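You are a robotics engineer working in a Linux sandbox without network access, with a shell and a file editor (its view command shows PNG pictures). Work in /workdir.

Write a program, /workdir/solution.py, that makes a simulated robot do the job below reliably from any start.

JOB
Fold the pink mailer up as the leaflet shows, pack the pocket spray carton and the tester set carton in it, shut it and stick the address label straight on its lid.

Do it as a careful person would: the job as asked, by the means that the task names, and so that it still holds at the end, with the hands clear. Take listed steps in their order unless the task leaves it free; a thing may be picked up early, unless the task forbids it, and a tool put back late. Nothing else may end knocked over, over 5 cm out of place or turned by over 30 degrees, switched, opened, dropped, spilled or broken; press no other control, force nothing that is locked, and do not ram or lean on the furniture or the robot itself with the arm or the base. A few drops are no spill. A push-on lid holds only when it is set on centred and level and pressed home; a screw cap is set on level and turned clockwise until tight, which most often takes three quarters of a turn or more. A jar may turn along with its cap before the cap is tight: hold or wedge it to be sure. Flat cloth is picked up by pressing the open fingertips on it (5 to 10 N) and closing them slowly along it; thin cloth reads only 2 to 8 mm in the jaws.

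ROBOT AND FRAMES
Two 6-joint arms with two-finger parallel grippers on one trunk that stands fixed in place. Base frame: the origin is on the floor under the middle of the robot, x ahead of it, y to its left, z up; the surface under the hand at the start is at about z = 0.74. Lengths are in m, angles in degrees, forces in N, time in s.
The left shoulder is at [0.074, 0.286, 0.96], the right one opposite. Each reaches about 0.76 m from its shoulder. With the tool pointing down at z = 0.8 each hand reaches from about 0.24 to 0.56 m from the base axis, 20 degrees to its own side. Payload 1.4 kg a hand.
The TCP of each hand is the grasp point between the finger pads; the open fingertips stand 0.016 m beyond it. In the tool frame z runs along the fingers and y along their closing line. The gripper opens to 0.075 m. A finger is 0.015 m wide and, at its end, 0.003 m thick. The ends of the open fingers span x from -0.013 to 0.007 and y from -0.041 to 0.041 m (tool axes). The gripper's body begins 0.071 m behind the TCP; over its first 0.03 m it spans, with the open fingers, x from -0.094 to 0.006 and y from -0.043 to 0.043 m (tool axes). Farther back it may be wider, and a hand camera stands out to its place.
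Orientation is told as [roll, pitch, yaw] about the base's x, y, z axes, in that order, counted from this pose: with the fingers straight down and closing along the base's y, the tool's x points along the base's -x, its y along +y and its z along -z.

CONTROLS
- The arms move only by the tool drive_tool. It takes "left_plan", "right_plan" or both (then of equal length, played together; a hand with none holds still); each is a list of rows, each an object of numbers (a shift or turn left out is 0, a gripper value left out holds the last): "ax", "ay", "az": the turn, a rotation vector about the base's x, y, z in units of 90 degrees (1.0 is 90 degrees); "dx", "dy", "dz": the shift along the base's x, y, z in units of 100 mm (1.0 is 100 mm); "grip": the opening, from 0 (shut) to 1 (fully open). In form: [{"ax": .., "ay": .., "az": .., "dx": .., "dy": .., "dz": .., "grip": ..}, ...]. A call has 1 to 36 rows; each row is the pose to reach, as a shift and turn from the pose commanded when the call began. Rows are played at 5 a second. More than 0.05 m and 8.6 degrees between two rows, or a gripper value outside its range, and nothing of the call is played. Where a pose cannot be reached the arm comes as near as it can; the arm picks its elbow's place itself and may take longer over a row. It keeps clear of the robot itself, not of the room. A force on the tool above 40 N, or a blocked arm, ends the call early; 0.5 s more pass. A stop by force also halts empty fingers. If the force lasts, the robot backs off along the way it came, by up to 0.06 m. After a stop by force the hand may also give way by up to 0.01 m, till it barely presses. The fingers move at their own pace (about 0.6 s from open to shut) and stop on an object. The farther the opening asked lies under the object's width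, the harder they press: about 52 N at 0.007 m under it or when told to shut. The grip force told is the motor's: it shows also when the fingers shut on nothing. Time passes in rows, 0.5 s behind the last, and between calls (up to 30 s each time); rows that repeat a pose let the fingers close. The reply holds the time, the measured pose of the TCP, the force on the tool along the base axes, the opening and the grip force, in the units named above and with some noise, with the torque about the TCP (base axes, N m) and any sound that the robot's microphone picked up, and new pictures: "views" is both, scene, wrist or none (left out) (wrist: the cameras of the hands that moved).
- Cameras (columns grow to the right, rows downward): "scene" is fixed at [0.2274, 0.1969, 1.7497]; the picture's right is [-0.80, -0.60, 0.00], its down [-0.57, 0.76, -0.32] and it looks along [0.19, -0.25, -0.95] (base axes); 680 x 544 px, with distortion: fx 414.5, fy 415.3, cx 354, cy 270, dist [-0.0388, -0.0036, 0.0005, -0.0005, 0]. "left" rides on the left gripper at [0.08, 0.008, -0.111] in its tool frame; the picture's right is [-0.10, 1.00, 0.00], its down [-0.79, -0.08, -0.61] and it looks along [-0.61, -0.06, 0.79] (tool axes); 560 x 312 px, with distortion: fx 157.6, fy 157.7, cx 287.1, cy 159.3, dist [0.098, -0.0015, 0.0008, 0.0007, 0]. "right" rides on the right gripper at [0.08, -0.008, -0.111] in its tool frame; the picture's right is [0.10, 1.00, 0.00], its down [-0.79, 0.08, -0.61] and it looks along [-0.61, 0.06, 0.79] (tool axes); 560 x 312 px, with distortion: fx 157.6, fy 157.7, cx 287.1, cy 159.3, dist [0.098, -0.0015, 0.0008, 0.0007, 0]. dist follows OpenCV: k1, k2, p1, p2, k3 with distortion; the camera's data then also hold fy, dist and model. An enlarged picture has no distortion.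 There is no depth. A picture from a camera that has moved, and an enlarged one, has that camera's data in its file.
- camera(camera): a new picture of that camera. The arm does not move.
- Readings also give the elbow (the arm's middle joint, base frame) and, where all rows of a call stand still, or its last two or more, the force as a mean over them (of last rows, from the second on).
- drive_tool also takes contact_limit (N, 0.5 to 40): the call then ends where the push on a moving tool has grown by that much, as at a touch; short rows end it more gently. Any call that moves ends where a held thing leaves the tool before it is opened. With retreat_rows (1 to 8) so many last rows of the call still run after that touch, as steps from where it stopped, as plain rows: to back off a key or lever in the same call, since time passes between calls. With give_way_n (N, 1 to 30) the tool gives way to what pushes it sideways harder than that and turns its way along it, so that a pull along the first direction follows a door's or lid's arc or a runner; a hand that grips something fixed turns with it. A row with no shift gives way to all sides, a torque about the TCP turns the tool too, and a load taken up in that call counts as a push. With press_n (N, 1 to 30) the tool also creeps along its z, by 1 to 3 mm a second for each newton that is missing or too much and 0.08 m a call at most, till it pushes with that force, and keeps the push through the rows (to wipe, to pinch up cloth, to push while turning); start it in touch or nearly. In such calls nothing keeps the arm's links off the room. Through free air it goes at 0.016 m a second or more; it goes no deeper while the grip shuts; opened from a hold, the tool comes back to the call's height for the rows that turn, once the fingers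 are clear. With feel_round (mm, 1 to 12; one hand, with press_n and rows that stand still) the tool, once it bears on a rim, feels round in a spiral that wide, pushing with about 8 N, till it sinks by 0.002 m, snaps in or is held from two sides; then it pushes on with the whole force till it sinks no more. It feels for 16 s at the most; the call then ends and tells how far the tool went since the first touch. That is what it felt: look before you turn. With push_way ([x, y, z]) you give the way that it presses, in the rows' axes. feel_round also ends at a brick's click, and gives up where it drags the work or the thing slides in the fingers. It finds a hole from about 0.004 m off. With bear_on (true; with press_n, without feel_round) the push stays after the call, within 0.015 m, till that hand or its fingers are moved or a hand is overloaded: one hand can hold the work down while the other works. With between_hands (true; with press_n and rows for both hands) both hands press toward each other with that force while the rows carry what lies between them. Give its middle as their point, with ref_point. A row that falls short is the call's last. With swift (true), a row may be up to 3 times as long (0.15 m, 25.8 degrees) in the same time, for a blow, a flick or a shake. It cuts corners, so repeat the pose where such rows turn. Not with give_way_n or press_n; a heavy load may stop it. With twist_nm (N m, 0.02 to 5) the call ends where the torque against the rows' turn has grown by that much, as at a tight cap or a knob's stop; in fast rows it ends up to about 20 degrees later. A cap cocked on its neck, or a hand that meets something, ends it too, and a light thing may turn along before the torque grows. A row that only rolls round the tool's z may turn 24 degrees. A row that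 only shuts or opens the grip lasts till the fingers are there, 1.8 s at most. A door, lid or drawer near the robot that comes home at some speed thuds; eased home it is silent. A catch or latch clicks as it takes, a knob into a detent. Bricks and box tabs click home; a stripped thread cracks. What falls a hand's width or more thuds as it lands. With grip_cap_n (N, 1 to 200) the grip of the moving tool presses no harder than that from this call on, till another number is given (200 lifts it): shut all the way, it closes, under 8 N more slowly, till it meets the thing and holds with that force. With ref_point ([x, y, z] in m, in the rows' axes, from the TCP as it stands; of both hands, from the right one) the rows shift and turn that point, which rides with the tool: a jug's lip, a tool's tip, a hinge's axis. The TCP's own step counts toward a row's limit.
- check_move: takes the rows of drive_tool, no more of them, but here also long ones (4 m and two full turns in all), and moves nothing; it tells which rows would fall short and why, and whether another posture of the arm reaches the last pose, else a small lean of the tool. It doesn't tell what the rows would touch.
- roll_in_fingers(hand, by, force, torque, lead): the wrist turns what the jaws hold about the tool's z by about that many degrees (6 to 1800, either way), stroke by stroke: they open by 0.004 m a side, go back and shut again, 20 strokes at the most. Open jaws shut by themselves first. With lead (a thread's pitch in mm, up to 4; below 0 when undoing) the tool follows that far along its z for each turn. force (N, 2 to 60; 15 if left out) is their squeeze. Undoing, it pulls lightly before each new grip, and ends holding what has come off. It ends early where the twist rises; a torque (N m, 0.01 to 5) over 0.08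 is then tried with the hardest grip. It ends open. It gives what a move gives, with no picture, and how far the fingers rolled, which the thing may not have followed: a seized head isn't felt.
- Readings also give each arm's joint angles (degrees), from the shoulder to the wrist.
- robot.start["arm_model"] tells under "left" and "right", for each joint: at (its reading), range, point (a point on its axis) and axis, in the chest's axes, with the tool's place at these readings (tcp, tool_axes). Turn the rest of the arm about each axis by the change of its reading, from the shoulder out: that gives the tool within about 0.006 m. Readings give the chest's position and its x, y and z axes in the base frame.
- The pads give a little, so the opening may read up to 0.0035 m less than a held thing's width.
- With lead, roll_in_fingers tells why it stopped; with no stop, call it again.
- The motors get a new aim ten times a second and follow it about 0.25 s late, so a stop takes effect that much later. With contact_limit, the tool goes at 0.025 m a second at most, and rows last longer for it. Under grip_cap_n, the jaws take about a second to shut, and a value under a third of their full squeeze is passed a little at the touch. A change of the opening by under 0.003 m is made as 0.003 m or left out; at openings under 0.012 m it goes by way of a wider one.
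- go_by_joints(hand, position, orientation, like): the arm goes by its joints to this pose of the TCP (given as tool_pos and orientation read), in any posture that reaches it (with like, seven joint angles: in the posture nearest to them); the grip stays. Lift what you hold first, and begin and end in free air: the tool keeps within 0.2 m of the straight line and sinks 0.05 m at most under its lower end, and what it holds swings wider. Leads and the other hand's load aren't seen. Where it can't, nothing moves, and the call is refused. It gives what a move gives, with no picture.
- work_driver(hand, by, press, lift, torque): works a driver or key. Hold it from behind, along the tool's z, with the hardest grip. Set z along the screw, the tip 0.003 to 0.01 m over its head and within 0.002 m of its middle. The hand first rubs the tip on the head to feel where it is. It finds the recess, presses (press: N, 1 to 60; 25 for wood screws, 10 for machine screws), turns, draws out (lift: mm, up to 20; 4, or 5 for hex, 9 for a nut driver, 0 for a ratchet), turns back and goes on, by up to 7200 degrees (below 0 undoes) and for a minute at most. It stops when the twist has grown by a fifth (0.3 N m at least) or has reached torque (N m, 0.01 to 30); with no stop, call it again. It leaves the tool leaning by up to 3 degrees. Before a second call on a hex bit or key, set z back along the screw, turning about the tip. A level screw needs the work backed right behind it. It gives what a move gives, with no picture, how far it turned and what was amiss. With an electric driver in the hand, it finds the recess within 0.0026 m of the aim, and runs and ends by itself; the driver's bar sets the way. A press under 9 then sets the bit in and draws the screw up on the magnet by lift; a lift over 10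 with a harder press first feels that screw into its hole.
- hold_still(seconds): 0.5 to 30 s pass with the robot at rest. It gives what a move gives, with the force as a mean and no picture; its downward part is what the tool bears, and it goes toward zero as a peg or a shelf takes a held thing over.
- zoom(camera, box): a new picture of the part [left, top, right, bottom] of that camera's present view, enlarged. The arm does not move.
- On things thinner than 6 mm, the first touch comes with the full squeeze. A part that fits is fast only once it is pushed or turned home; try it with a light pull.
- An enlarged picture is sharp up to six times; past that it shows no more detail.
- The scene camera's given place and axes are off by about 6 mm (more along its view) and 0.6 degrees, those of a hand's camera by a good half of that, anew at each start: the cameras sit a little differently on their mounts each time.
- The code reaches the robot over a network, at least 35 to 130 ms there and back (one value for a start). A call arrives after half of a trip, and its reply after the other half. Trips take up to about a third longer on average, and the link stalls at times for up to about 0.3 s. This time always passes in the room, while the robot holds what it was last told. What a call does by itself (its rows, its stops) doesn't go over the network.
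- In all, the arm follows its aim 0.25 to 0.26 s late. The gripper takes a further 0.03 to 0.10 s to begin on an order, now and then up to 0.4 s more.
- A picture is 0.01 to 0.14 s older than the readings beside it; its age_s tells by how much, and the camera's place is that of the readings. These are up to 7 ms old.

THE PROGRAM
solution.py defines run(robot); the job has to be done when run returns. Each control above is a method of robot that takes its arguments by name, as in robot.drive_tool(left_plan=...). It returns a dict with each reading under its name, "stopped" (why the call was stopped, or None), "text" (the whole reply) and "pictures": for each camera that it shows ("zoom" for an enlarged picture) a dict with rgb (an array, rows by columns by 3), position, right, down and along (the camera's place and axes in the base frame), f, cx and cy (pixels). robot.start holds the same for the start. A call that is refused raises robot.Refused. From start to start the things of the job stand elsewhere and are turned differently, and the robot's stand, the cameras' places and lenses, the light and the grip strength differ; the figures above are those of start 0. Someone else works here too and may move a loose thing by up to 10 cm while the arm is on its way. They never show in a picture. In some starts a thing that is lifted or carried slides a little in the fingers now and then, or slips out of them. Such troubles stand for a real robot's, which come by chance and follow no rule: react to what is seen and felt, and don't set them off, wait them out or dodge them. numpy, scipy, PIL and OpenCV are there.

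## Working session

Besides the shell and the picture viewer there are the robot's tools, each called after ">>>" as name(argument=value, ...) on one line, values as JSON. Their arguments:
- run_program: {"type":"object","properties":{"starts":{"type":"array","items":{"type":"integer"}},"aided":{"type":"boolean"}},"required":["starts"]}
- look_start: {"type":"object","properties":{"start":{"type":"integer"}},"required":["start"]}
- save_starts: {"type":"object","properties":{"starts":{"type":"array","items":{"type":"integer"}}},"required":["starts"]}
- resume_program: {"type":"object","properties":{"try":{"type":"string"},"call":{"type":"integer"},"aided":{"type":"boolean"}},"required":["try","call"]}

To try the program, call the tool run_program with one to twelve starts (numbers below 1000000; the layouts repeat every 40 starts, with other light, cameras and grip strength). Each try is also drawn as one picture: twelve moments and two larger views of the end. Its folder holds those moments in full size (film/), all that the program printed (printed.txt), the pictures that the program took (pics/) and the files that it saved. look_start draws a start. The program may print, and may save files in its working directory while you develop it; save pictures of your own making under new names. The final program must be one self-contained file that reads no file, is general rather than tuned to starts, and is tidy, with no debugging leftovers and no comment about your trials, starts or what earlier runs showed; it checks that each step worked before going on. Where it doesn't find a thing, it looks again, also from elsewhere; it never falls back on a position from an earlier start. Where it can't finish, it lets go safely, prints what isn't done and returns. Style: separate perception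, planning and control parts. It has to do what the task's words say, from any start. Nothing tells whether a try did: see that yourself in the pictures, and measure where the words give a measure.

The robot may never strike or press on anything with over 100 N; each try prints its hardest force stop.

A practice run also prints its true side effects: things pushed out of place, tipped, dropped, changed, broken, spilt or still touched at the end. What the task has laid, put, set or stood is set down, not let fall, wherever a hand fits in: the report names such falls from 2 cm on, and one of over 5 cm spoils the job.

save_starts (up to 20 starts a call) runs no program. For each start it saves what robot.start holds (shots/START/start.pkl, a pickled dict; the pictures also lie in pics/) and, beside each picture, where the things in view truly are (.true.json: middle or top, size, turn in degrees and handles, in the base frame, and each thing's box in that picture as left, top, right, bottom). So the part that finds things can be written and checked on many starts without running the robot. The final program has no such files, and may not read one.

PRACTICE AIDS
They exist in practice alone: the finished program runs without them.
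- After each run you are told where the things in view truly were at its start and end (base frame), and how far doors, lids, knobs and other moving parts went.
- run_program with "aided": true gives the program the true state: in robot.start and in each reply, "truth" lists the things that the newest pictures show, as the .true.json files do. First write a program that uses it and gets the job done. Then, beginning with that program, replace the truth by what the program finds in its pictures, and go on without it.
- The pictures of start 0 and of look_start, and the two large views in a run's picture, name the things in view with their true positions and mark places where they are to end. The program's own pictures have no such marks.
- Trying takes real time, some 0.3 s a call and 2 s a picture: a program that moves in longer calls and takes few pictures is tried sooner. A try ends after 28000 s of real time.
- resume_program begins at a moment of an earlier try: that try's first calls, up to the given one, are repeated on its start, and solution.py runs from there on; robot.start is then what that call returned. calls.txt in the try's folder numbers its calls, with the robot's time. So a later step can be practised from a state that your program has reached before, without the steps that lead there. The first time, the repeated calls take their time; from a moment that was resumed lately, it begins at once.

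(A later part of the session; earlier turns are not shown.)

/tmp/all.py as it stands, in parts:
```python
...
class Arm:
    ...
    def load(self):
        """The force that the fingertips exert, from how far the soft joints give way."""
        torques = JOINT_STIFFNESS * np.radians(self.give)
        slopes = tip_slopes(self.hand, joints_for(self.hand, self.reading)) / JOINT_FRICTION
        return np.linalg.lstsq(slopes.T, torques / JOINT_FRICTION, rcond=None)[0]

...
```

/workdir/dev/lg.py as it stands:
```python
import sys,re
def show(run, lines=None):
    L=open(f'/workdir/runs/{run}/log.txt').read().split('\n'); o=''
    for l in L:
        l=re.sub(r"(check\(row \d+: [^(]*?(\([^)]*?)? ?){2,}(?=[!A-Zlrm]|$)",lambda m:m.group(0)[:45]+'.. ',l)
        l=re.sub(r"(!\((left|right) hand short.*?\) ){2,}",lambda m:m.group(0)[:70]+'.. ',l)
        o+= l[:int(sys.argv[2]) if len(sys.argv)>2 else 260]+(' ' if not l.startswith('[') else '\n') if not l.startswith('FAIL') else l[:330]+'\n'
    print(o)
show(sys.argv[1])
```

>>> run_program(starts=[240,242,243,245,246,247,251,254,257,258,259,261], aided=true)

```text
start 240: the program ran to its end; ended at 1248 s after 611 calls; force stops 0; side effects: none; picture: runs/223_start240/film.png
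truly, at the start (base frame, m): pink mailer middle [0.38, -0.168, 0.741], turned 91.0 degrees; pocket spray carton middle [0.27, 0.19, 0.749], turned -132.0 degrees; pink mailer inside top [0.376, -0.168, 0.742], turned 91.0 degrees; tester set carton middle [0.451, 0.222, 0.748], turned 76.0 degrees; address label middle [0.459, -0.388, 0.815], turned -117.0 degrees; pink mailer left back ear middle [0.302, -0.275, 0.741], turned to 0.0 degrees (shut 90.0, open 0.0); pink mailer back wall middle [0.299, -0.169, 0.741], turned to -0.0 degrees (shut 90.0, open 0.0); pink mailer left outer wall middle [0.381, -0.284, 0.741], turned to -0.0 degrees (shut 90.0, open 0.0); pink mailer left lid wing middle [0.221, -0.268, 0.741], turned to 0.0 degrees (shut 90.0, open 0.0); pink mailer right back ear middle [0.3, -0.062, 0.741], turned to 0.0 degrees (shut 90.0, open 0.0); pink mailer left wall top middle [0.382, -0.316, 0.741], turned to -0.0 degrees (shut 90.0, open 0.0); pink mailer right inner wall middle [0.378, 0.012, 0.741], turned to -0.0 degrees (shut 90.0, open 0.0); pink mailer lid middle [0.22, -0.17, 0.741], turned to -0.0 degrees (shut 90.0, open 0.0); pink mailer right lid wing middle [0.218, -0.071, 0.741], turned to 0.0 degrees (shut 90.0, open 0.0); pink mailer right wall top middle [0.378, -0.019, 0.741], turned to -0.0 degrees (shut 90.0, open 0.0); pink mailer left inner wall middle [0.382, -0.348, 0.741], turned to -0.0 degrees (shut 90.0, open 0.0)
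truly, at the end (base frame, m): pink mailer middle [0.383, -0.006, 0.741], turned -93.0 degrees; address label middle [0.383, -0.027, 0.799], turned -93.0 degrees; label feeder middle [0.497, -0.407, 0.777], turned -117.0 degrees; pink mailer left wall top middle [0.388, 0.078, 0.8], turned to 85.4 degrees (shut 90.0, open 0.0); pink mailer right wall top middle [0.378, -0.091, 0.799], turned to 95.3 degrees (shut 90.0, open 0.0)
truly, parts that move: pink mailer left back ear turns from 90 (shut) to 0 (open) degrees: 0 at the start, -4.2 to 139.7 on the way, 89.5 at the end; pink mailer back wall turns from 90 (shut) to 0 (open) degrees: -0 at the start, -0.2 to 138 on the way, 91 at the end; pink mailer left outer wall turns from 90 (shut) to 0 (open) degrees: -0 at the start, -0 to 90.3 on the way, 89.5 at the end; pink mailer left lid wing turns from 90 (shut) to 0 (open) degrees: 0 at the start, 0 to 163.2 on the way, 96.7 at the end; pink mailer right back ear turns from 90 (shut) to 0 (open) degrees: 0 at the start, -4.2 to 146.7 on the way, 89.4 at the end; pink mailer left wall top turns from 90 (shut) to 0 (open) degrees: -0 at the start, -0 to 98.9 on the way, 85.4 at the end; pink mailer right inner wall turns from 90 (shut) to 0 (open) degrees: -0 at the start, -0 to 109.9 on the way, 84 at the end; pink mailer lid turns from 90 (shut) to 0 (open) degrees: -0 at the start, -14 to 91.5 on the way, 91.5 at the end
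FAIL fold_ears l: a front ear does not stay in l<-4,-2,-1> m<-4,-2,-1 fe-75/80> fe-=80
END t=1248 i+84 t+95 t-85 sp(-10,18,-179)z11 te(-5,9,1)z29 la(21,1,-0)z59

start 242: the program ran to its end; ended at 1228 s after 603 calls; force stops 0; side effects: none; picture: runs/223_start242/film.png
truly, at the start (base frame, m): pink mailer middle [0.455, -0.029, 0.741], turned -131.0 degrees; pocket spray carton middle [0.349, 0.158, 0.749], turned 20.0 degrees; pink mailer inside top [0.458, -0.031, 0.742], turned -131.0 degrees; tester set carton middle [0.463, 0.245, 0.748], turned -15.0 degrees; address label middle [0.382, -0.293, 0.815], turned -103.0 degrees; pink mailer right front ear middle [0.325, -0.058, 0.741], turned to -0.0 degrees (shut 90.0, open 0.0); pink mailer right inner wall middle [0.337, -0.165, 0.741], turned to -0.0 degrees (shut 90.0, open 0.0); pink mailer right wall top middle [0.358, -0.141, 0.741], turned to -0.0 degrees (shut 90.0, open 0.0); pink mailer right outer wall middle [0.378, -0.117, 0.741], turned to -0.0 degrees (shut 90.0, open 0.0); pink mailer front wall middle [0.394, 0.024, 0.741], turned to 0.0 degrees (shut 90.0, open 0.0); pink mailer right back ear middle [0.445, -0.161, 0.741], turned to 0.0 degrees (shut 90.0, open 0.0); pink mailer left front ear middle [0.464, 0.104, 0.741], turned to -0.0 degrees (shut 90.0, open 0.0); label feeder middle [0.424, -0.303, 0.777], turned -103.0 degrees; pink mailer back wall middle [0.516, -0.081, 0.741], turned to -0.0 degrees (shut 90.0, open 0.0); pink mailer right lid wing middle [0.512, -0.208, 0.741], turned to 0.0 degrees (shut 90.0, open 0.0); pink mailer left outer wall middle [0.531, 0.06, 0.741], turned to -0.0 degrees (shut 90.0, open 0.0)
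truly, at the end (base frame, m): pink mailer middle [0.399, 0.01, 0.741], turned -91.0 degrees; address label middle [0.404, -0.013, 0.799], turned -92.0 degrees; label feeder middle [0.424, -0.303, 0.777], turned -103.0 degrees; pink mailer left wall top middle [0.4, 0.094, 0.8], turned to 84.9 degrees (shut 90.0, open 0.0)
truly, parts that move: pink mailer right front ear turns from 90 (shut) to 0 (open) degrees: -0 at the start, -22.7 to 138.8 on the way, 89.4 at the end; pink mailer right inner wall turns from 90 (shut) to 0 (open) degrees: -0 at the start, -0 to 109.8 on the way, 84 at the end; pink mailer right wall top turns from 90 (shut) to 0 (open) degrees: -0 at the start, -0.7 to 95.4 on the way, 95.3 at the end; pink mailer right outer wall turns from 90 (shut) to 0 (open) degrees: -0 at the start, -0.1 to 90.3 on the way, 89.6 at the end; pink mailer front wall turns from 90 (shut) to 0 (open) degrees: 0 at the start, 0 to 145.8 on the way, 89.4 at the end; pink mailer right back ear turns from 90 (shut) to 0 (open) degrees: 0 at the start, -4.6 to 145.6 on the way, 89.5 at the end; pink mailer left front ear turns from 90 (shut) to 0 (open) degrees: -0 at the start, -22.7 to 137.2 on the way, 89.4 at the end; pink mailer back wall turns from 90 (shut) to 0 (open) degrees: -0 at the start, -0.1 to 138.3 on the way, 91 at the end
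END t=1227 i+84 i-94 t+95 t-85 sp(-4,16,0)z11 te(-5,6,-1)z29 la(23,5,-1)z59

start 243: the program ran to its end; ended at 1126 s after 550 calls; force stops 0; side effects: none; picture: runs/223_start243/film.png
truly, at the start (base frame, m): pink mailer middle [0.496, -0.137, 0.741], turned -1.0 degrees; pocket spray carton middle [0.385, 0.206, 0.749], turned 97.0 degrees; pink mailer inside top [0.496, -0.133, 0.742], turned -1.0 degrees; tester set carton middle [0.631, 0.233, 0.748], turned -146.0 degrees; address label middle [0.431, -0.392, 0.815], turned -121.0 degrees; pink mailer left lid wing middle [0.4, 0.025, 0.741], turned to 0.0 degrees (shut 90.0, open 0.0); pink mailer left inner wall middle [0.316, -0.134, 0.741], turned to -0.0 degrees (shut 90.0, open 0.0); pink mailer left back ear middle [0.39, -0.057, 0.741], turned to 0.0 degrees (shut 90.0, open 0.0); pink mailer left wall top middle [0.347, -0.135, 0.741], turned to -0.0 degrees (shut 90.0, open 0.0); pink mailer left outer wall middle [0.379, -0.135, 0.741], turned to -0.0 degrees (shut 90.0, open 0.0); pink mailer tuck flap middle [0.499, 0.098, 0.741], turned to -0.0 degrees (shut 90.0, open 0.0); pink mailer left front ear middle [0.388, -0.214, 0.741], turned to -0.0 degrees (shut 90.0, open 0.0); pink mailer lid middle [0.498, 0.022, 0.741], turned to -0.0 degrees (shut 90.0, open 0.0); pink mailer back wall middle [0.497, -0.057, 0.741], turned to -0.0 degrees (shut 90.0, open 0.0); pink mailer front wall middle [0.494, -0.217, 0.741], turned to 0.0 degrees (shut 90.0, open 0.0); pink mailer right lid wing middle [0.597, 0.021, 0.741], turned to 0.0 degrees (shut 90.0, open 0.0)
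truly, at the end (base frame, m): pink mailer middle [0.407, 0.008, 0.741], turned -90.0 degrees; address label middle [0.411, -0.014, 0.799], turned -91.0 degrees; label feeder middle [0.468, -0.414, 0.777], turned -121.0 degrees; pink mailer right wall top middle [0.407, -0.076, 0.799], turned to 95.3 degrees (shut 90.0, open 0.0)
truly, parts that move: pink mailer left lid wing turns from 90 (shut) to 0 (open) degrees: 0 at the start, 0 to 171.7 on the way, 101.9 at the end; pink mailer left inner wall turns from 90 (shut) to 0 (open) degrees: -0 at the start, -0 to 109.2 on the way, 94.1 at the end; pink mailer left back ear turns from 90 (shut) to 0 (open) degrees: 0 at the start, -8.2 to 140.8 on the way, 89.5 at the end; pink mailer left wall top turns from 90 (shut) to 0 (open) degrees: -0 at the start, -0.1 to 99.4 on the way, 85.2 at the end; pink mailer left outer wall turns from 90 (shut) to 0 (open) degrees: -0 at the start, -0.5 to 89.9 on the way, 89.5 at the end; pink mailer tuck flap turns from 90 (shut) to 0 (open) degrees: -0 at the start, -4.3 to 114.9 on the way, 88.1 at the end; pink mailer left front ear turns from 90 (shut) to 0 (open) degrees: -0 at the start, -19.4 to 142.7 on the way, 89.4 at the end; pink mailer lid turns from 90 (shut) to 0 (open) degrees: -0 at the start, -13.1 to 91.5 on the way, 91.5 at the end
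END t=1126 i+84 i-94 t+95 t-85 sp(-2,12,179)z11 te(-2,5,-179)z29 la(22,4,-1)z59

start 245: the program ran to its end; ended at 1165 s after 558 calls; force stops 0; side effects: none; picture: runs/223_start245/film.png
truly, at the start (base frame, m): pink mailer middle [0.341, 0.105, 0.741], turned 132.0 degrees; pocket spray carton middle [0.327, 0.306, 0.749], turned 28.0 degrees; pink mailer inside top [0.338, 0.103, 0.742], turned 132.0 degrees; tester set carton middle [0.528, 0.297, 0.748], turned -125.0 degrees; address label middle [0.356, -0.237, 0.815], turned -92.0 degrees; pink mailer right front ear middle [0.329, 0.237, 0.741], turned to -0.0 degrees (shut 90.0, open 0.0); pink mailer lid middle [0.221, -0.001, 0.741], turned to -0.0 degrees (shut 90.0, open 0.0); pink mailer back wall middle [0.28, 0.052, 0.741], turned to -0.0 degrees (shut 90.0, open 0.0); pink mailer left lid wing middle [0.287, -0.075, 0.741], turned to 0.0 degrees (shut 90.0, open 0.0); pink mailer right outer wall middle [0.263, 0.192, 0.741], turned to -0.0 degrees (shut 90.0, open 0.0); pink mailer left back ear middle [0.353, -0.027, 0.741], turned to 0.0 degrees (shut 90.0, open 0.0); pink mailer right wall top middle [0.242, 0.216, 0.741], turned to -0.0 degrees (shut 90.0, open 0.0); pink mailer front wall middle [0.4, 0.159, 0.741], turned to 0.0 degrees (shut 90.0, open 0.0); pink mailer right inner wall middle [0.221, 0.239, 0.741], turned to -0.0 degrees (shut 90.0, open 0.0); pink mailer tuck flap middle [0.165, -0.052, 0.741], turned to -0.0 degrees (shut 90.0, open 0.0); pink mailer right lid wing middle [0.155, 0.072, 0.741], turned to 0.0 degrees (shut 90.0, open 0.0)
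truly, at the end (base frame, m): pink mailer middle [0.407, 0.013, 0.741], turned -91.0 degrees; address label middle [0.407, 0.0, 0.799], turned -91.0 degrees; label feeder middle [0.399, -0.238, 0.777], turned -92.0 degrees; pink mailer left wall top middle [0.408, 0.098, 0.8], turned to 93.9 degrees (shut 90.0, open 0.0); pink mailer left front ear middle [0.379, 0.098, 0.769], turned to 89.4 degrees (shut 90.0, open 0.0); pink mailer left outer wall middle [0.408, 0.1, 0.771], turned to 89.6 degrees (shut 90.0, open 0.0)
truly, parts that move: pink mailer right front ear turns from 90 (shut) to 0 (open) degrees: -0 at the start, -20.4 to 141.8 on the way, 89.4 at the end; pink mailer lid turns from 90 (shut) to 0 (open) degrees: -0 at the start, -13.4 to 91.5 on the way, 91.5 at the end; pink mailer back wall turns from 90 (shut) to 0 (open) degrees: -0 at the start, -0.2 to 138.5 on the way, 91 at the end; pink mailer left lid wing turns from 90 (shut) to 0 (open) degrees: 0 at the start, 0 to 170.1 on the way, 100.9 at the end; pink mailer right outer wall turns from 90 (shut) to 0 (open) degrees: -0 at the start, -0 to 90.4 on the way, 89.6 at the end; pink mailer left back ear turns from 90 (shut) to 0 (open) degrees: 0 at the start, -5.1 to 147.5 on the way, 89.5 at the end; pink mailer right wall top turns from 90 (shut) to 0 (open) degrees: -0 at the start, -0 to 96 on the way, 95.3 at the end; pink mailer front wall turns from 90 (shut) to 0 (open) degrees: 0 at the start, 0 to 145 on the way, 89.4 at the end
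END t=1164 i+84 i-85 t+95 sp(-3,11,180)z11 te(-1,8,-179)z29 la(13,0,-0)z59

start 246: the program ran to its end; ended at 1239 s after 591 calls; force stops 0; side effects: none; picture: runs/223_start246/film.png
truly, at the start (base frame, m): pink mailer middle [0.34, 0.003, 0.741], turned -76.0 degrees; pocket spray carton middle [0.274, 0.252, 0.749], turned 51.0 degrees; pink mailer inside top [0.344, 0.003, 0.743], turned -76.0 degrees; tester set carton middle [0.448, 0.224, 0.748], turned 3.0 degrees; address label middle [0.449, -0.347, 0.815], turned -73.0 degrees; pink mailer right front ear middle [0.289, -0.12, 0.741], turned to 0.0 degrees (shut 90.0, open 0.0); pink mailer right outer wall middle [0.368, -0.111, 0.741], turned to 0.0 degrees (shut 90.0, open 0.0); pink mailer right wall top middle [0.376, -0.142, 0.741], turned to -0.0 degrees (shut 90.0, open 0.0); pink mailer right inner wall middle [0.383, -0.172, 0.741], turned to -0.0 degrees (shut 90.0, open 0.0); pink mailer front wall middle [0.262, -0.017, 0.741], turned to 0.0 degrees (shut 90.0, open 0.0); pink mailer right back ear middle [0.442, -0.082, 0.741], turned to 0.0 degrees (shut 90.0, open 0.0); pink mailer left wall top middle [0.305, 0.147, 0.741], turned to 0.0 degrees (shut 90.0, open 0.0); pink mailer back wall middle [0.419, 0.022, 0.741], turned to -0.0 degrees (shut 90.0, open 0.0); pink mailer left inner wall middle [0.297, 0.177, 0.741], turned to 0.0 degrees (shut 90.0, open 0.0); pink mailer left outer wall middle [0.312, 0.116, 0.741], turned to -0.0 degrees (shut 90.0, open 0.0); pink mailer left front ear middle [0.238, 0.087, 0.741], turned to -0.0 degrees (shut 90.0, open 0.0)
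truly, at the end (base frame, m): pink mailer middle [0.373, -0.042, 0.741], turned -92.0 degrees; address label middle [0.374, -0.062, 0.799], turned -93.0 degrees; label feeder middle [0.49, -0.335, 0.777], turned -73.0 degrees; pink mailer right wall top middle [0.37, -0.126, 0.8], turned to 92.8 degrees (shut 90.0, open 0.0); pink mailer right front ear middle [0.341, -0.125, 0.769], turned to 89.4 degrees (shut 90.0, open 0.0); pink mailer right outer wall middle [0.37, -0.129, 0.771], turned to 89.5 degrees (shut 90.0, open 0.0); pink mailer right inner wall middle [0.37, -0.123, 0.771], turned to 86.4 degrees (shut 90.0, open 0.0); pink mailer right lid wing middle [0.371, -0.116, 0.776], turned to 99.1 degrees (shut 90.0, open 0.0)
truly, parts that move: pink mailer right front ear turns from 90 (shut) to 0 (open) degrees: 0 at the start, -18.5 to 142.2 on the way, 89.4 at the end; pink mailer right outer wall turns from 90 (shut) to 0 (open) degrees: 0 at the start, 0 to 90.2 on the way, 89.5 at the end; pink mailer right wall top turns from 90 (shut) to 0 (open) degrees: -0 at the start, -0 to 93.3 on the way, 92.8 at the end; pink mailer right inner wall turns from 90 (shut) to 0 (open) degrees: -0 at the start, -0.1 to 109.9 on the way, 86.4 at the end; pink mailer front wall turns from 90 (shut) to 0 (open) degrees: 0 at the start, 0 to 144.3 on the way, 89.4 at the end; pink mailer right back ear turns from 90 (shut) to 0 (open) degrees: 0 at the start, -4.1 to 145.5 on the way, 89.4 at the end; pink mailer left wall top turns from 90 (shut) to 0 (open) degrees: 0 at the start, 0 to 88 on the way, 83.6 at the end; pink mailer back wall turns from 90 (shut) to 0 (open) degrees: -0 at the start, -0 to 138 on the way, 91.1 at the end
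FAIL pack spray: the spray carton slipped from the fingers l<-2,-3,-0> sp<-0,6,-1> sp<-1,4,-0> !!STOP@389(stopped in row 3 (left hand): the held thing left the tool; the comman) !!STOP@390(stopped in row 1 (left hand): the held thing left the tool; the comman) 
END t=1238 i-96 t-84 sp(-3,5,-0)z11 te(-4,3,1)z29 la(20,2,-1)z59

start 247: the program ran to its end; ended at 1126 s after 552 calls; force stops 0; side effects: none; picture: runs/223_start247/film.png
truly, at the start (base frame, m): pink mailer middle [0.374, 0.027, 0.741], turned -110.0 degrees; pocket spray carton middle [0.369, 0.295, 0.749], turned -34.0 degrees; pink mailer inside top [0.378, 0.025, 0.742], turned -110.0 degrees; tester set carton middle [0.517, 0.297, 0.748], turned -145.0 degrees; address label middle [0.433, -0.366, 0.815], turned -95.0 degrees; pink mailer left front ear middle [0.335, 0.153, 0.741], turned to -0.0 degrees (shut 90.0, open 0.0); pink mailer left inner wall middle [0.434, 0.196, 0.741], turned to -0.0 degrees (shut 90.0, open 0.0); pink mailer left wall top middle [0.424, 0.167, 0.741], turned to -0.0 degrees (shut 90.0, open 0.0); pink mailer right front ear middle [0.264, -0.047, 0.741], turned to -0.0 degrees (shut 90.0, open 0.0); pink mailer left outer wall middle [0.413, 0.136, 0.741], turned to -0.0 degrees (shut 90.0, open 0.0); pink mailer right outer wall middle [0.335, -0.083, 0.741], turned to -0.0 degrees (shut 90.0, open 0.0); pink mailer right wall top middle [0.324, -0.114, 0.741], turned to -0.0 degrees (shut 90.0, open 0.0); pink mailer right inner wall middle [0.314, -0.143, 0.741], turned to -0.0 degrees (shut 90.0, open 0.0); pink mailer front wall middle [0.298, 0.053, 0.741], turned to 0.0 degrees (shut 90.0, open 0.0); pink mailer right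 back ear middle [0.413, -0.1, 0.741], turned to 0.0 degrees (shut 90.0, open 0.0); pink mailer left back ear middle [0.484, 0.101, 0.741], turned to 0.0 degrees (shut 90.0, open 0.0)
truly, at the end (base frame, m): address label middle [0.413, -0.021, 0.799], turned -91.0 degrees; label feeder middle [0.476, -0.369, 0.777], turned -95.0 degrees
truly, parts that move: pink mailer left front ear turns from 90 (shut) to 0 (open) degrees: -0 at the start, -20.1 to 135.6 on the way, 89.4 at the end; pink mailer left inner wall turns from 90 (shut) to 0 (open) degrees: -0 at the start, -0 to 110.1 on the way, 95.5 at the end; pink mailer left wall top turns from 90 (shut) to 0 (open) degrees: -0 at the start, -0 to 95.1 on the way, 83.8 at the end; pink mailer right front ear turns from 90 (shut) to 0 (open) degrees: -0 at the start, -20.1 to 141.8 on the way, 89.4 at the end; pink mailer left outer wall turns from 90 (shut) to 0 (open) degrees: -0 at the start, -0 to 90.3 on the way, 89.6 at the end; pink mailer right outer wall turns from 90 (shut) to 0 (open) degrees: -0 at the start, -0.1 to 90.4 on the way, 89.6 at the end; pink mailer right wall top turns from 90 (shut) to 0 (open) degrees: -0 at the start, -0 to 99 on the way, 94.8 at the end; pink mailer right inner wall turns from 90 (shut) to 0 (open) degrees: -0 at the start, -0.1 to 108.6 on the way, 84.4 at the end
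END t=1126 i+84 i-96 t+95 t-84 sp(-5,12,0)z11 te(-10,6,-179)z29 la(19,1,0)z59

start 251: the program ran to its end; ended at 1234 s after 601 calls; force stops 1, the hardest at 40 N; side effects: none; picture: runs/223_start251/film.png
truly, at the start (base frame, m): pink mailer middle [0.407, -0.054, 0.741], turned 8.0 degrees; pocket spray carton middle [0.256, 0.326, 0.749], turned 38.0 degrees; pink mailer inside top [0.406, -0.05, 0.742], turned 8.0 degrees; tester set carton middle [0.409, 0.368, 0.748], turned -105.0 degrees; address label middle [0.333, -0.275, 0.815], turned -90.0 degrees; pink mailer left front ear middle [0.313, -0.148, 0.741], turned to -0.0 degrees (shut 90.0, open 0.0); pink mailer tuck flap middle [0.373, 0.179, 0.741], turned to -0.0 degrees (shut 90.0, open 0.0); pink mailer left outer wall middle [0.292, -0.071, 0.741], turned to -0.0 degrees (shut 90.0, open 0.0); pink mailer left wall top middle [0.26, -0.076, 0.741], turned to -0.0 degrees (shut 90.0, open 0.0); pink mailer lid middle [0.384, 0.104, 0.741], turned to -0.0 degrees (shut 90.0, open 0.0); pink mailer left inner wall middle [0.229, -0.08, 0.741], turned to -0.0 degrees (shut 90.0, open 0.0); pink mailer front wall middle [0.419, -0.133, 0.741], turned to -0.0 degrees (shut 90.0, open 0.0); pink mailer left lid wing middle [0.286, 0.09, 0.741], turned to 0.0 degrees (shut 90.0, open 0.0); label feeder middle [0.376, -0.275, 0.777], turned -90.0 degrees; pink mailer left back ear middle [0.29, 0.009, 0.741], turned to 0.0 degrees (shut 90.0, open 0.0); pink mailer right lid wing middle [0.482, 0.119, 0.741], turned to 0.0 degrees (shut 90.0, open 0.0)
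truly, at the end (base frame, m): pink mailer middle [0.406, 0.026, 0.741], turned -88.0 degrees; address label middle [0.413, 0.002, 0.799], turned -88.0 degrees; label feeder middle [0.376, -0.275, 0.777], turned -90.0 degrees; pink mailer left wall top middle [0.404, 0.111, 0.8], turned to 84.6 degrees (shut 90.0, open 0.0)
truly, parts that move: pink mailer left front ear turns from 90 (shut) to 0 (open) degrees: -0 at the start, -19.6 to 147.1 on the way, 89.4 at the end; pink mailer tuck flap turns from 90 (shut) to 0 (open) degrees: -0 at the start, -1.6 to 114.9 on the way, 88.1 at the end; pink mailer left outer wall turns from 90 (shut) to 0 (open) degrees: -0 at the start, -0 to 89.9 on the way, 89.5 at the end; pink mailer left wall top turns from 90 (shut) to 0 (open) degrees: -0 at the start, -0.1 to 86.8 on the way, 84.6 at the end; pink mailer lid turns from 90 (shut) to 0 (open) degrees: -0 at the start, -12.7 to 91.5 on the way, 91.5 at the end; pink mailer left inner wall turns from 90 (shut) to 0 (open) degrees: -0 at the start, -0 to 109.5 on the way, 94.7 at the end; pink mailer front wall turns from 90 (shut) to 0 (open) degrees: -0 at the start, -0 to 144.7 on the way, 89.4 at the end; pink mailer left lid wing turns from 90 (shut) to 0 (open) degrees: 0 at the start, 0 to 171.7 on the way, 101.9 at the end
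FAIL raise_back_wall: the back wall does not stand r<-3,-0,0> l<-4,-2,-0> !!STOP@90(stopped in row 14 (right hand): the force on the tool passed its limit) CLEAR@90(a hand was stopped on its way) m<0,-0,-0 B-1/-0> 
END t=1234 i+84 i-95 t+95 t-85 sp(6,12,2)z11 te(2,-0,-179)z29 la(24,6,-0)z59

start 254: the program ran to its end; ended at 1262 s after 611 calls; force stops 0; side effects: none; picture: runs/223_start254/film.png
truly, at the start (base frame, m): pink mailer middle [0.334, 0.058, 0.741], turned -158.0 degrees; pocket spray carton middle [0.261, 0.303, 0.749], turned -180.0 degrees; pink mailer inside top [0.336, 0.055, 0.742], turned -158.0 degrees; tester set carton middle [0.401, 0.308, 0.748], turned 153.0 degrees; address label middle [0.448, -0.277, 0.815], turned -82.0 degrees; pink mailer right back ear middle [0.265, -0.054, 0.741], turned to 0.0 degrees (shut 90.0, open 0.0); pink mailer right outer wall middle [0.226, 0.015, 0.741], turned to -0.0 degrees (shut 90.0, open 0.0); pink mailer right wall top middle [0.196, 0.003, 0.741], turned to -0.0 degrees (shut 90.0, open 0.0); pink mailer right lid wing middle [0.302, -0.127, 0.741], turned to 0.0 degrees (shut 90.0, open 0.0); pink mailer right inner wall middle [0.167, -0.008, 0.741], turned to -0.0 degrees (shut 90.0, open 0.0); pink mailer back wall middle [0.364, -0.016, 0.741], turned to -0.0 degrees (shut 90.0, open 0.0); pink mailer lid middle [0.393, -0.09, 0.741], turned to -0.0 degrees (shut 90.0, open 0.0); pink mailer front wall middle [0.304, 0.133, 0.741], turned to 0.0 degrees (shut 90.0, open 0.0); pink mailer left front ear middle [0.404, 0.171, 0.741], turned to -0.0 degrees (shut 90.0, open 0.0); pink mailer right front ear middle [0.206, 0.092, 0.741], turned to -0.0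 degrees (shut 90.0, open 0.0); pink mailer tuck flap middle [0.422, -0.16, 0.741], turned to -0.0 degrees (shut 90.0, open 0.0)
truly, at the end (base frame, m): pink mailer middle [0.405, -0.011, 0.741], turned -94.0 degrees; address label middle [0.404, -0.031, 0.799], turned -94.0 degrees; label feeder middle [0.491, -0.271, 0.777], turned -82.0 degrees
truly, parts that move: pink mailer right back ear turns from 90 (shut) to 0 (open) degrees: 0 at the start, -5.8 to 142.2 on the way, 89.4 at the end; pink mailer right outer wall turns from 90 (shut) to 0 (open) degrees: -0 at the start, -0 to 90.4 on the way, 89.6 at the end; pink mailer right wall top turns from 90 (shut) to 0 (open) degrees: -0 at the start, -0 to 95.6 on the way, 95.3 at the end; pink mailer right lid wing turns from 90 (shut) to 0 (open) degrees: 0 at the start, 0 to 170.5 on the way, 101 at the end; pink mailer right inner wall turns from 90 (shut) to 0 (open) degrees: -0 at the start, -0 to 111 on the way, 83.9 at the end; pink mailer back wall turns from 90 (shut) to 0 (open) degrees: -0 at the start, -0.1 to 138.9 on the way, 91 at the end; pink mailer lid turns from 90 (shut) to 0 (open) degrees: -0 at the start, -12.2 to 91.5 on the way, 91.5 at the end; pink mailer front wall turns from 90 (shut) to 0 (open) degrees: 0 at the start, 0 to 146.4 on the way, 89.4 at the end
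END t=1262 i+84 i-85 t+95 sp(-5,12,-178)z11 te(-4,7,-178)z29 la(20,0,-0)z59

start 257: the program ran to its end; ended at 1417 s after 693 calls; force stops 0; side effects: none; picture: runs/223_start257/film.png
truly, at the start (base frame, m): pink mailer middle [0.33, -0.009, 0.741], turned -153.0 degrees; pocket spray carton middle [0.281, 0.172, 0.749], turned 77.0 degrees; pink mailer inside top [0.332, -0.013, 0.742], turned -153.0 degrees; tester set carton middle [0.472, 0.195, 0.748], turned 159.0 degrees; address label middle [0.412, -0.329, 0.815], turned -128.0 degrees; pink mailer right lid wing middle [0.315, -0.197, 0.741], turned to 0.0 degrees (shut 90.0, open 0.0); pink mailer front wall middle [0.294, 0.062, 0.741], turned to 0.0 degrees (shut 90.0, open 0.0); pink mailer left front ear middle [0.389, 0.11, 0.741], turned to -0.0 degrees (shut 90.0, open 0.0); pink mailer lid middle [0.403, -0.151, 0.741], turned to -0.0 degrees (shut 90.0, open 0.0); pink mailer right back ear middle [0.271, -0.128, 0.741], turned to 0.0 degrees (shut 90.0, open 0.0); pink mailer tuck flap middle [0.437, -0.219, 0.741], turned to -0.0 degrees (shut 90.0, open 0.0); pink mailer back wall middle [0.367, -0.081, 0.741], turned to -0.0 degrees (shut 90.0, open 0.0); pink mailer left outer wall middle [0.434, 0.044, 0.741], turned to -0.0 degrees (shut 90.0, open 0.0); pink mailer left wall top middle [0.463, 0.058, 0.741], turned to -0.0 degrees (shut 90.0, open 0.0); pink mailer right front ear middle [0.2, 0.013, 0.741], turned to -0.0 degrees (shut 90.0, open 0.0); pink mailer left lid wing middle [0.491, -0.107, 0.741], turned to 0.0 degrees (shut 90.0, open 0.0)
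truly, at the end (base frame, m): pink mailer middle [0.397, -0.006, 0.741], turned -93.0 degrees; address label middle [0.393, -0.026, 0.799], turned -93.0 degrees; label feeder middle [0.446, -0.356, 0.777], turned -128.0 degrees; pink mailer left wall top middle [0.401, 0.078, 0.8], turned to 85.7 degrees (shut 90.0, open 0.0); pink mailer left front ear middle [0.372, 0.079, 0.769], turned to 89.4 degrees (shut 90.0, open 0.0); pink mailer left outer wall middle [0.401, 0.081, 0.771], turned to 89.5 degrees (shut 90.0, open 0.0); pink mailer left inner wall middle [0.401, 0.075, 0.772], turned to 93.6 degrees (shut 90.0, open 0.0)
truly, parts that move: pink mailer right lid wing turns from 90 (shut) to 0 (open) degrees: 0 at the start, 0 to 170.4 on the way, 101 at the end; pink mailer front wall turns from 90 (shut) to 0 (open) degrees: 0 at the start, 0 to 146.4 on the way, 89.4 at the end; pink mailer left front ear turns from 90 (shut) to 0 (open) degrees: -0 at the start, -24.4 to 135.6 on the way, 89.4 at the end; pink mailer lid turns from 90 (shut) to 0 (open) degrees: -0 at the start, -13.9 to 91.5 on the way, 91.5 at the end; pink mailer right back ear turns from 90 (shut) to 0 (open) degrees: 0 at the start, -10.2 to 143.3 on the way, 89.5 at the end; pink mailer tuck flap turns from 90 (shut) to 0 (open) degrees: -0 at the start, -8.4 to 114.8 on the way, 88.1 at the end; pink mailer back wall turns from 90 (shut) to 0 (open) degrees: -0 at the start, -0.1 to 141.1 on the way, 91 at the end; pink mailer left outer wall turns from 90 (shut) to 0 (open) degrees: -0 at the start, -0 to 90.4 on the way, 89.5 at the end
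FAIL roll_side_wall r: a side wall does not stay up r<-2,-2,0> CLEAR@349(the fingers missed the side wall) m<-1,-3,-0 F92/82 o+0/0> B=83 F=82
FAIL fold_wing l: a wing does not stay in l<-1,-1,0> m<-0,-1,-0 w-22/20> B=91 w-=20
END t=1416 t-86 sp(-4,18,-178)z11 te(-3,9,4)z29 la(20,-3,-0)z59

start 258: the program ran to its end; ended at 1244 s after 603 calls; force stops 0; side effects: none; picture: runs/223_start258/film.png
truly, at the start (base frame, m): pink mailer middle [0.431, 0.048, 0.741], turned -116.0 degrees; pocket spray carton middle [0.38, 0.272, 0.749], turned -138.0 degrees; pink mailer inside top [0.434, 0.047, 0.742], turned -116.0 degrees; tester set carton middle [0.62, 0.22, 0.748], turned 113.0 degrees; address label middle [0.298, -0.241, 0.815], turned -87.0 degrees; label feeder middle [0.341, -0.239, 0.777], turned -87.0 degrees; pink mailer right inner wall middle [0.351, -0.113, 0.741], turned to -0.0 degrees (shut 90.0, open 0.0); pink mailer right wall top middle [0.365, -0.085, 0.741], turned to -0.0 degrees (shut 90.0, open 0.0); pink mailer right outer wall middle [0.379, -0.056, 0.741], turned to -0.0 degrees (shut 90.0, open 0.0); pink mailer right front ear middle [0.313, -0.012, 0.741], turned to -0.0 degrees (shut 90.0, open 0.0); pink mailer right back ear middle [0.454, -0.082, 0.741], turned to 0.0 degrees (shut 90.0, open 0.0); pink mailer front wall middle [0.359, 0.084, 0.741], turned to 0.0 degrees (shut 90.0, open 0.0); pink mailer left front ear middle [0.407, 0.179, 0.741], turned to -0.0 degrees (shut 90.0, open 0.0); pink mailer right lid wing middle [0.531, -0.111, 0.741], turned to 0.0 degrees (shut 90.0, open 0.0); pink mailer back wall middle [0.503, 0.013, 0.741], turned to -0.0 degrees (shut 90.0, open 0.0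); pink mailer left outer wall middle [0.482, 0.153, 0.741], turned to -0.0 degrees (shut 90.0, open 0.0)
truly, at the end (base frame, m): pink mailer middle [0.393, 0.013, 0.741], turned -90.0 degrees; address label middle [0.397, -0.009, 0.799], turned -89.0 degrees; label feeder middle [0.341, -0.239, 0.777], turned -87.0 degrees; pink mailer left wall top middle [0.392, 0.098, 0.8], turned to 83.9 degrees (shut 90.0, open 0.0); pink mailer right wall top middle [0.393, -0.071, 0.799], turned to 95.5 degrees (shut 90.0, open 0.0); pink mailer left front ear middle [0.363, 0.097, 0.769], turned to 89.4 degrees (shut 90.0, open 0.0)
truly, parts that move: pink mailer right inner wall turns from 90 (shut) to 0 (open) degrees: -0 at the start, -0 to 108.9 on the way, 83.8 at the end; pink mailer right wall top turns from 90 (shut) to 0 (open) degrees: -0 at the start, -0.5 to 95.6 on the way, 95.5 at the end; pink mailer right outer wall turns from 90 (shut) to 0 (open) degrees: -0 at the start, -0.1 to 90.4 on the way, 89.6 at the end; pink mailer right front ear turns from 90 (shut) to 0 (open) degrees: -0 at the start, -12 to 140.7 on the way, 89.4 at the end; pink mailer right back ear turns from 90 (shut) to 0 (open) degrees: 0 at the start, -7 to 156.7 on the way, 89.5 at the end; pink mailer front wall turns from 90 (shut) to 0 (open) degrees: 0 at the start, 0 to 142 on the way, 89.4 at the end; pink mailer left front ear turns from 90 (shut) to 0 (open) degrees: -0 at the start, -12 to 143.2 on the way, 89.4 at the end; pink mailer right lid wing turns from 90 (shut) to 0 (open) degrees: 0 at the start, 0 to 171.9 on the way, 102.1 at the end
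END t=1243 i+84 i-95 t+96 t-84 sp(3,15,-177)z11 te(2,8,-177)z29 la(22,4,1)z59

start 259: the program ran to its end; ended at 1342 s after 641 calls; force stops 0; side effects: none; picture: runs/223_start259/film.png
truly, at the start (base frame, m): pink mailer middle [0.458, 0.041, 0.741], turned -121.0 degrees; pocket spray carton middle [0.377, 0.347, 0.749], turned 168.0 degrees; pink mailer inside top [0.461, 0.039, 0.742], turned -121.0 degrees; tester set carton middle [0.584, 0.355, 0.748], turned -75.0 degrees; address label middle [0.38, -0.255, 0.815], turned -87.0 degrees; pink mailer right front ear middle [0.335, -0.01, 0.741], turned to -0.0 degrees (shut 90.0, open 0.0); pink mailer right wall top middle [0.381, -0.087, 0.741], turned to -0.0 degrees (shut 90.0, open 0.0); pink mailer right inner wall middle [0.365, -0.113, 0.741], turned to -0.0 degrees (shut 90.0, open 0.0); pink mailer right outer wall middle [0.398, -0.059, 0.741], turned to -0.0 degrees (shut 90.0, open 0.0); pink mailer front wall middle [0.389, 0.082, 0.741], turned to 0.0 degrees (shut 90.0, open 0.0); pink mailer right back ear middle [0.47, -0.091, 0.741], turned to 0.0 degrees (shut 90.0, open 0.0); label feeder middle [0.423, -0.253, 0.777], turned -87.0 degrees; pink mailer left front ear middle [0.445, 0.173, 0.741], turned to -0.0 degrees (shut 90.0, open 0.0); pink mailer back wall middle [0.527, -0.001, 0.741], turned to -0.0 degrees (shut 90.0, open 0.0); pink mailer right lid wing middle [0.544, -0.126, 0.741], turned to 0.0 degrees (shut 90.0, open 0.0); pink mailer left outer wall middle [0.517, 0.141, 0.741], turned to -0.0 degrees (shut 90.0, open 0.0)
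truly, at the end (base frame, m): address label middle [0.392, -0.016, 0.799], turned -89.0 degrees; label feeder middle [0.421, -0.281, 0.777], turned -102.0 degrees; pink mailer left wall top middle [0.389, 0.091, 0.8], turned to 85.1 degrees (shut 90.0, open 0.0); pink mailer right wall top middle [0.391, -0.078, 0.8], turned to 93.6 degrees (shut 90.0, open 0.0)
truly, parts that move: pink mailer right front ear turns from 90 (shut) to 0 (open) degrees: -0 at the start, -19.6 to 137.8 on the way, 89.4 at the end; pink mailer right wall top turns from 90 (shut) to 0 (open) degrees: -0 at the start, -0.5 to 94 on the way, 93.6 at the end; pink mailer right inner wall turns from 90 (shut) to 0 (open) degrees: -0 at the start, -0 to 110.7 on the way, 85.7 at the end; pink mailer right outer wall turns from 90 (shut) to 0 (open) degrees: -0 at the start, -0.1 to 90.1 on the way, 89.5 at the end; pink mailer front wall turns from 90 (shut) to 0 (open) degrees: 0 at the start, 0 to 144.7 on the way, 89.4 at the end; pink mailer right back ear turns from 90 (shut) to 0 (open) degrees: 0 at the start, -3.1 to 153.8 on the way, 89.5 at the end; pink mailer left front ear turns from 90 (shut) to 0 (open) degrees: -0 at the start, -19.6 to 141.2 on the way, 89.4 at the end; pink mailer back wall turns from 90 (shut) to 0 (open) degrees: -0 at the start, -0 to 137.3 on the way, 91.1 at the end
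FAIL raise_front_wall: the front wall does not stand l<2,-1,-0> MOVED l<1,-1,-0> r<-3,1,-0> LACKl9/24:-16(3) m<-0,0,-0 F47/45> B=73 F=45
FAIL roll_side_wall r: a side wall does not stay up r<-3,-0,0> CLEAR@295(the fingers missed the side wall) m<-2,1,1 B89/80 o+0/0> B=80 F=85
END t=1342 i+86 i-94 t-85 sp(-2,17,-179)z11 te(-5,5,2)z29 la(22,2,1)z59

start 261: the program ran to its end; ended at 1198 s after 573 calls; force stops 0; side effects: none; picture: runs/223_start261/film.png
truly, at the start (base frame, m): pink mailer middle [0.244, 0.033, 0.741], turned -56.0 degrees; pocket spray carton middle [0.308, 0.349, 0.749], turned 0.0 degrees; pink mailer inside top [0.248, 0.035, 0.742], turned -56.0 degrees; tester set carton middle [0.421, 0.337, 0.748], turned 63.0 degrees; address label middle [0.414, -0.254, 0.815], turned -63.0 degrees; pink mailer right outer wall middle [0.309, -0.064, 0.741], turned to -0.0 degrees (shut 90.0, open 0.0); pink mailer right front ear middle [0.238, -0.099, 0.741], turned to -0.0 degrees (shut 90.0, open 0.0); pink mailer right wall top middle [0.327, -0.09, 0.741], turned to -0.0 degrees (shut 90.0, open 0.0); pink mailer left lid wing middle [0.323, 0.204, 0.741], turned to 0.0 degrees (shut 90.0, open 0.0); pink mailer right back ear middle [0.369, -0.012, 0.741], turned to 0.0 degrees (shut 90.0, open 0.0); pink mailer right inner wall middle [0.345, -0.116, 0.741], turned to -0.0 degrees (shut 90.0, open 0.0); pink mailer front wall middle [0.178, -0.012, 0.741], turned to 0.0 degrees (shut 90.0, open 0.0); pink mailer back wall middle [0.311, 0.078, 0.741], turned to -0.0 degrees (shut 90.0, open 0.0); pink mailer tuck flap middle [0.44, 0.164, 0.741], turned to -0.0 degrees (shut 90.0, open 0.0); pink mailer lid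 middle [0.377, 0.122, 0.741], turned to -0.0 degrees (shut 90.0, open 0.0); pink mailer left back ear middle [0.251, 0.165, 0.741], turned to 0.0 degrees (shut 90.0, open 0.0)
truly, at the end (base frame, m): pink mailer middle [0.405, 0.019, 0.741], turned -92.0 degrees; address label middle [0.405, -0.004, 0.799], turned -92.0 degrees; label feeder middle [0.453, -0.235, 0.777], turned -63.0 degrees; pink mailer left wall top middle [0.408, 0.103, 0.8], turned to 83.5 degrees (shut 90.0, open 0.0); pink mailer left front ear middle [0.379, 0.104, 0.769], turned to 89.4 degrees (shut 90.0, open 0.0)
truly, parts that move: pink mailer right outer wall turns from 90 (shut) to 0 (open) degrees: -0 at the start, -0.1 to 90.4 on the way, 89.5 at the end; pink mailer right front ear turns from 90 (shut) to 0 (open) degrees: -0 at the start, -14.9 to 138.5 on the way, 89.4 at the end; pink mailer right wall top turns from 90 (shut) to 0 (open) degrees: -0 at the start, -0 to 92.9 on the way, 90.6 at the end; pink mailer left lid wing turns from 90 (shut) to 0 (open) degrees: 0 at the start, 0 to 172 on the way, 102.1 at the end; pink mailer right back ear turns from 90 (shut) to 0 (open) degrees: 0 at the start, -5.2 to 157.3 on the way, 89.5 at the end; pink mailer right inner wall turns from 90 (shut) to 0 (open) degrees: -0 at the start, -0 to 110.1 on the way, 88.7 at the end; pink mailer front wall turns from 90 (shut) to 0 (open) degrees: 0 at the start, 0 to 143.4 on the way, 89.4 at the end; pink mailer back wall turns from 90 (shut) to 0 (open) degrees: -0 at the start, -0.2 to 138.6 on the way, 91.1 at the end
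END t=1198 i-96 t-84 sp(-3,16,4)z11 te(-5,12,3)z29 la(23,1,0)z59
```

```bash
cd /workdir; python dev/lg.py 223_start259 260 | cut -c1-260; echo; python dev/lg.py 223_start251 300 | head -8; python - <<'E'
import pickle,glob,re
for k in range(3,26):
    try: d=pickle.load(open(f'/workdir/runs/223_start259/s{k}.pkl','rb'))
    except Exception as e: continue
    f=d['seen'].get('label feeder'); print(k, d['call'], f and (f['centre'], f['yaw']), end=' | ')
E
```

```text
calibrate  lay_out_blank(452,-61,1) la<0,-9,-0> sp<-1,0,-0> te<1,0,-0> la<0,-9,-0> !!STOP@45(stopped in row 2 (right hand): the arm was blocked (hand on something )  calibrate  [s3 96]
raise_back_wall r<-3,-0,0> l<-3,-1,-0> m<-1,0,-0 B80/80> B=80 L=4 [s4 128]
FAIL raise_front_wall: the front wall does not stand l<2,-1,-0> MOVED l<1,-1,-0> r<-3,1,-0> LACKl9/24:-16(3) m<-0,0,-0 F47/45> B=73 F=45
raise_front_wall CLEAR@177(the front wall does not stand) l<1,-1,-0> m<-0,0,-0 F88/86> F=86 fe+=-8 fe-=-8 [s5 209]
put_aside spray sp<7,1,-0> sp<6,1,-0>  bring l front(390,150,-82) l<1,-1,-0> B=71 F=90 [s6 241]
fold_ears r r<-2,0,0> m<-2,1,0 fe+85/81> l<-3,-7,0> r<-3,1,0> m<-4,0,-0 be+85/91> m<-3,0,-0 fe+85/81> B=88 be+=91 F=86 fe+=81 L=5 [s7 282]
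fold_ears r  [s8 282]
FAIL roll_side_wall r: a side wall does not stay up r<-3,-0,0> CLEAR@295(the fingers missed the side wall) m<-2,1,1 B89/80 o+0/0> B=80 F=85
roll_side_wall r CLEAR@309(a side wall does not stay up) l<-2,-7,0> MOVED l<-1,-8,0> r<-2,0,0> !(heard: click) m<-1,2,-0 o+90/90> B=88 be+=89 F=88 fe+=89 i+=96 o+=90 t+=83 [s9 352]
lock_side_wall r  [s10 354]
bring r front(390,15,-98) r<-2,1,-0> F=90 [s11 368]
fold_ears l l<1,-6,-1> m<-1,-5,0 fe-85/83> l<-1,-5,0> m<-0,-6,0 be-85/81> m<-0,-6,0 fe-85/83> be-=81 fe-=83 [s12 398]
fold_ears l  [s13 398]
roll_side_wall l l<-0,-6,0> !(heard: click) m<-3,-5,0 o-90/90> be-=89 fe-=89 i-=94 o-=90 t-=85 [s14 421]
lock_side_wall l  [s15 423]
pack spray l<-2,-6,0> sp<7,1,1> MOVED sp<5,2,1> sp<-1,2,1> L=2 [s16 458]
pack tester l<-3,-5,1> te<-5,-7,-0> MOVED te<-6,-7,-0> te<-1,-1,-1>  [s17 487]
bring r tuck(390,0,-90) r<-1,-4,0>  [s18 499]
fold_wing l l<-1,-3,0> m<-1,-2,0 w-90/93> w-=93 [s19 514]
fold_wing r l<-2,-6,0> MOVED l<-4,-5,0> r<1,-3,1 w-102/93> m<-0,-1,0 w+100/102> B=90 T=-2 w+=102 [s20 548]
fold_tuck l m<-3,-2,-0 T50/48> i+=90 L=-0 t+=90 T=48 [s21 561]
shut_lid l l<-1,-5,-0 w+117/102> MOVED l<-1,-5,-0 w+120/102 T57/48> m<-3,-3,0 L90/91 w+90/102> i+=86 L=91 t+=94 T=88 [s22 592]
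take_label r<-0,-3,0 w+90/102> la<3,-4,2> MOVED la<4,-4,-0>  [s23 614]
lay_label  [s24 621]
press_label la<1,1,-0> on(22,1,0) la<1,0,-0> on(22,1,0)  [s25 633]
END t=1342 i+86 i-94 t-85 sp(-2,17,-179)z11 te(-5,5,2)z29 la(22,2,1)z59 RSS 298  

calibrate  lay_out_blank(406,-62,8) la<4,-6,-0> sp<2,-0,0> te<-1,2,-0> la<4,-6,-0>  calibrate  [s3 75]
FAIL raise_back_wall: the back wall does not stand r<-3,-0,0> l<-4,-2,-0> !!STOP@90(stopped in row 14 (right hand): the force on the tool passed its limit) CLEAR@90(a hand was stopped on its way) m<0,-0,-0 B-1/-0> 
raise_back_wall CLEAR@108(the back wall does not stand) r<-3,0,-0> l<-4,-2,-0> m<0,0,-1 B80/81> B=81 [s4 145]
raise_front_wall l<3,0,-1> r<-3,-0,0> LACKl9/24:-16(2) m<-0,-1,0 F88/86> B=78 F=86 fe+=-9 fe-=-9 L=2 [s5 186]
put_aside tester te<3,-8,-0> MOVED te<4,-8,-0> te<0,-4,-1>  bring l front(420,135,-90) l<3,-0,0> B=74 F=91 [s6 225]
fold_ears r r<-3,1,-0> m<-4,1,0 fe+90/85> l<3,-6,-0> r<-3,1,0> m<-4,1,0 be+90/88> m<-4,1,0 fe+85/85> B=91 be+=88 F=86 fe+=85 [s7 266]
fold_ears r  [s8 266]
roll_side_wall r r<-4,1,-0> !(heard: click) m<-2,2,-1 fe+81/89 o+90/90> F=88 fe+=89 i+=95 o+=90 t+=84 [s9 288]
3 96 ([0.423, -0.253, 0.777], -87.0) | 4 128 ([0.423, -0.253, 0.777], -87.0) | 5 209 ([0.421, -0.281, 0.777], -102.0) | 6 241 ([0.421, -0.281, 0.777], -102.0) | 7 282 ([0.421, -0.281, 0.777], -102.0) | 8 282 ([0.421, -0.281, 0.777], -102.0) | 9 352 ([0.421, -0.281, 0.777], -102.0) | 10 354 ([0.421, -0.281, 0.777], -102.0) | 11 368 ([0.421, -0.281, 0.777], -102.0) | 12 398 ([0.421, -0.281, 0.777], -102.0) | 13 398 ([0.421, -0.281, 0.777], -102.0) | 14 421 ([0.421, -0.281, 0.777], -102.0) | 15 423 ([0.421, -0.281, 0.777], -102.0) | 16 458 ([0.421, -0.281, 0.777], -102.0) | 17 487 ([0.421, -0.281, 0.777], -102.0) | 18 499 ([0.421, -0.281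, 0.777], -102.0) | 19 514 ([0.421, -0.281, 0.777], -102.0) | 20 548 ([0.421, -0.281, 0.777], -102.0) | 21 561 ([0.421, -0.281, 0.777], -102.0) | 22 592 ([0.421, -0.281, 0.777], -102.0) | 23 614 ([0.421, -0.281, 0.777], -102.0) | 24 621 ([0.421, -0.281, 0.777], -102.0) | 25 633 ([0.421, -0.281, 0.777], -102.0) | 
```

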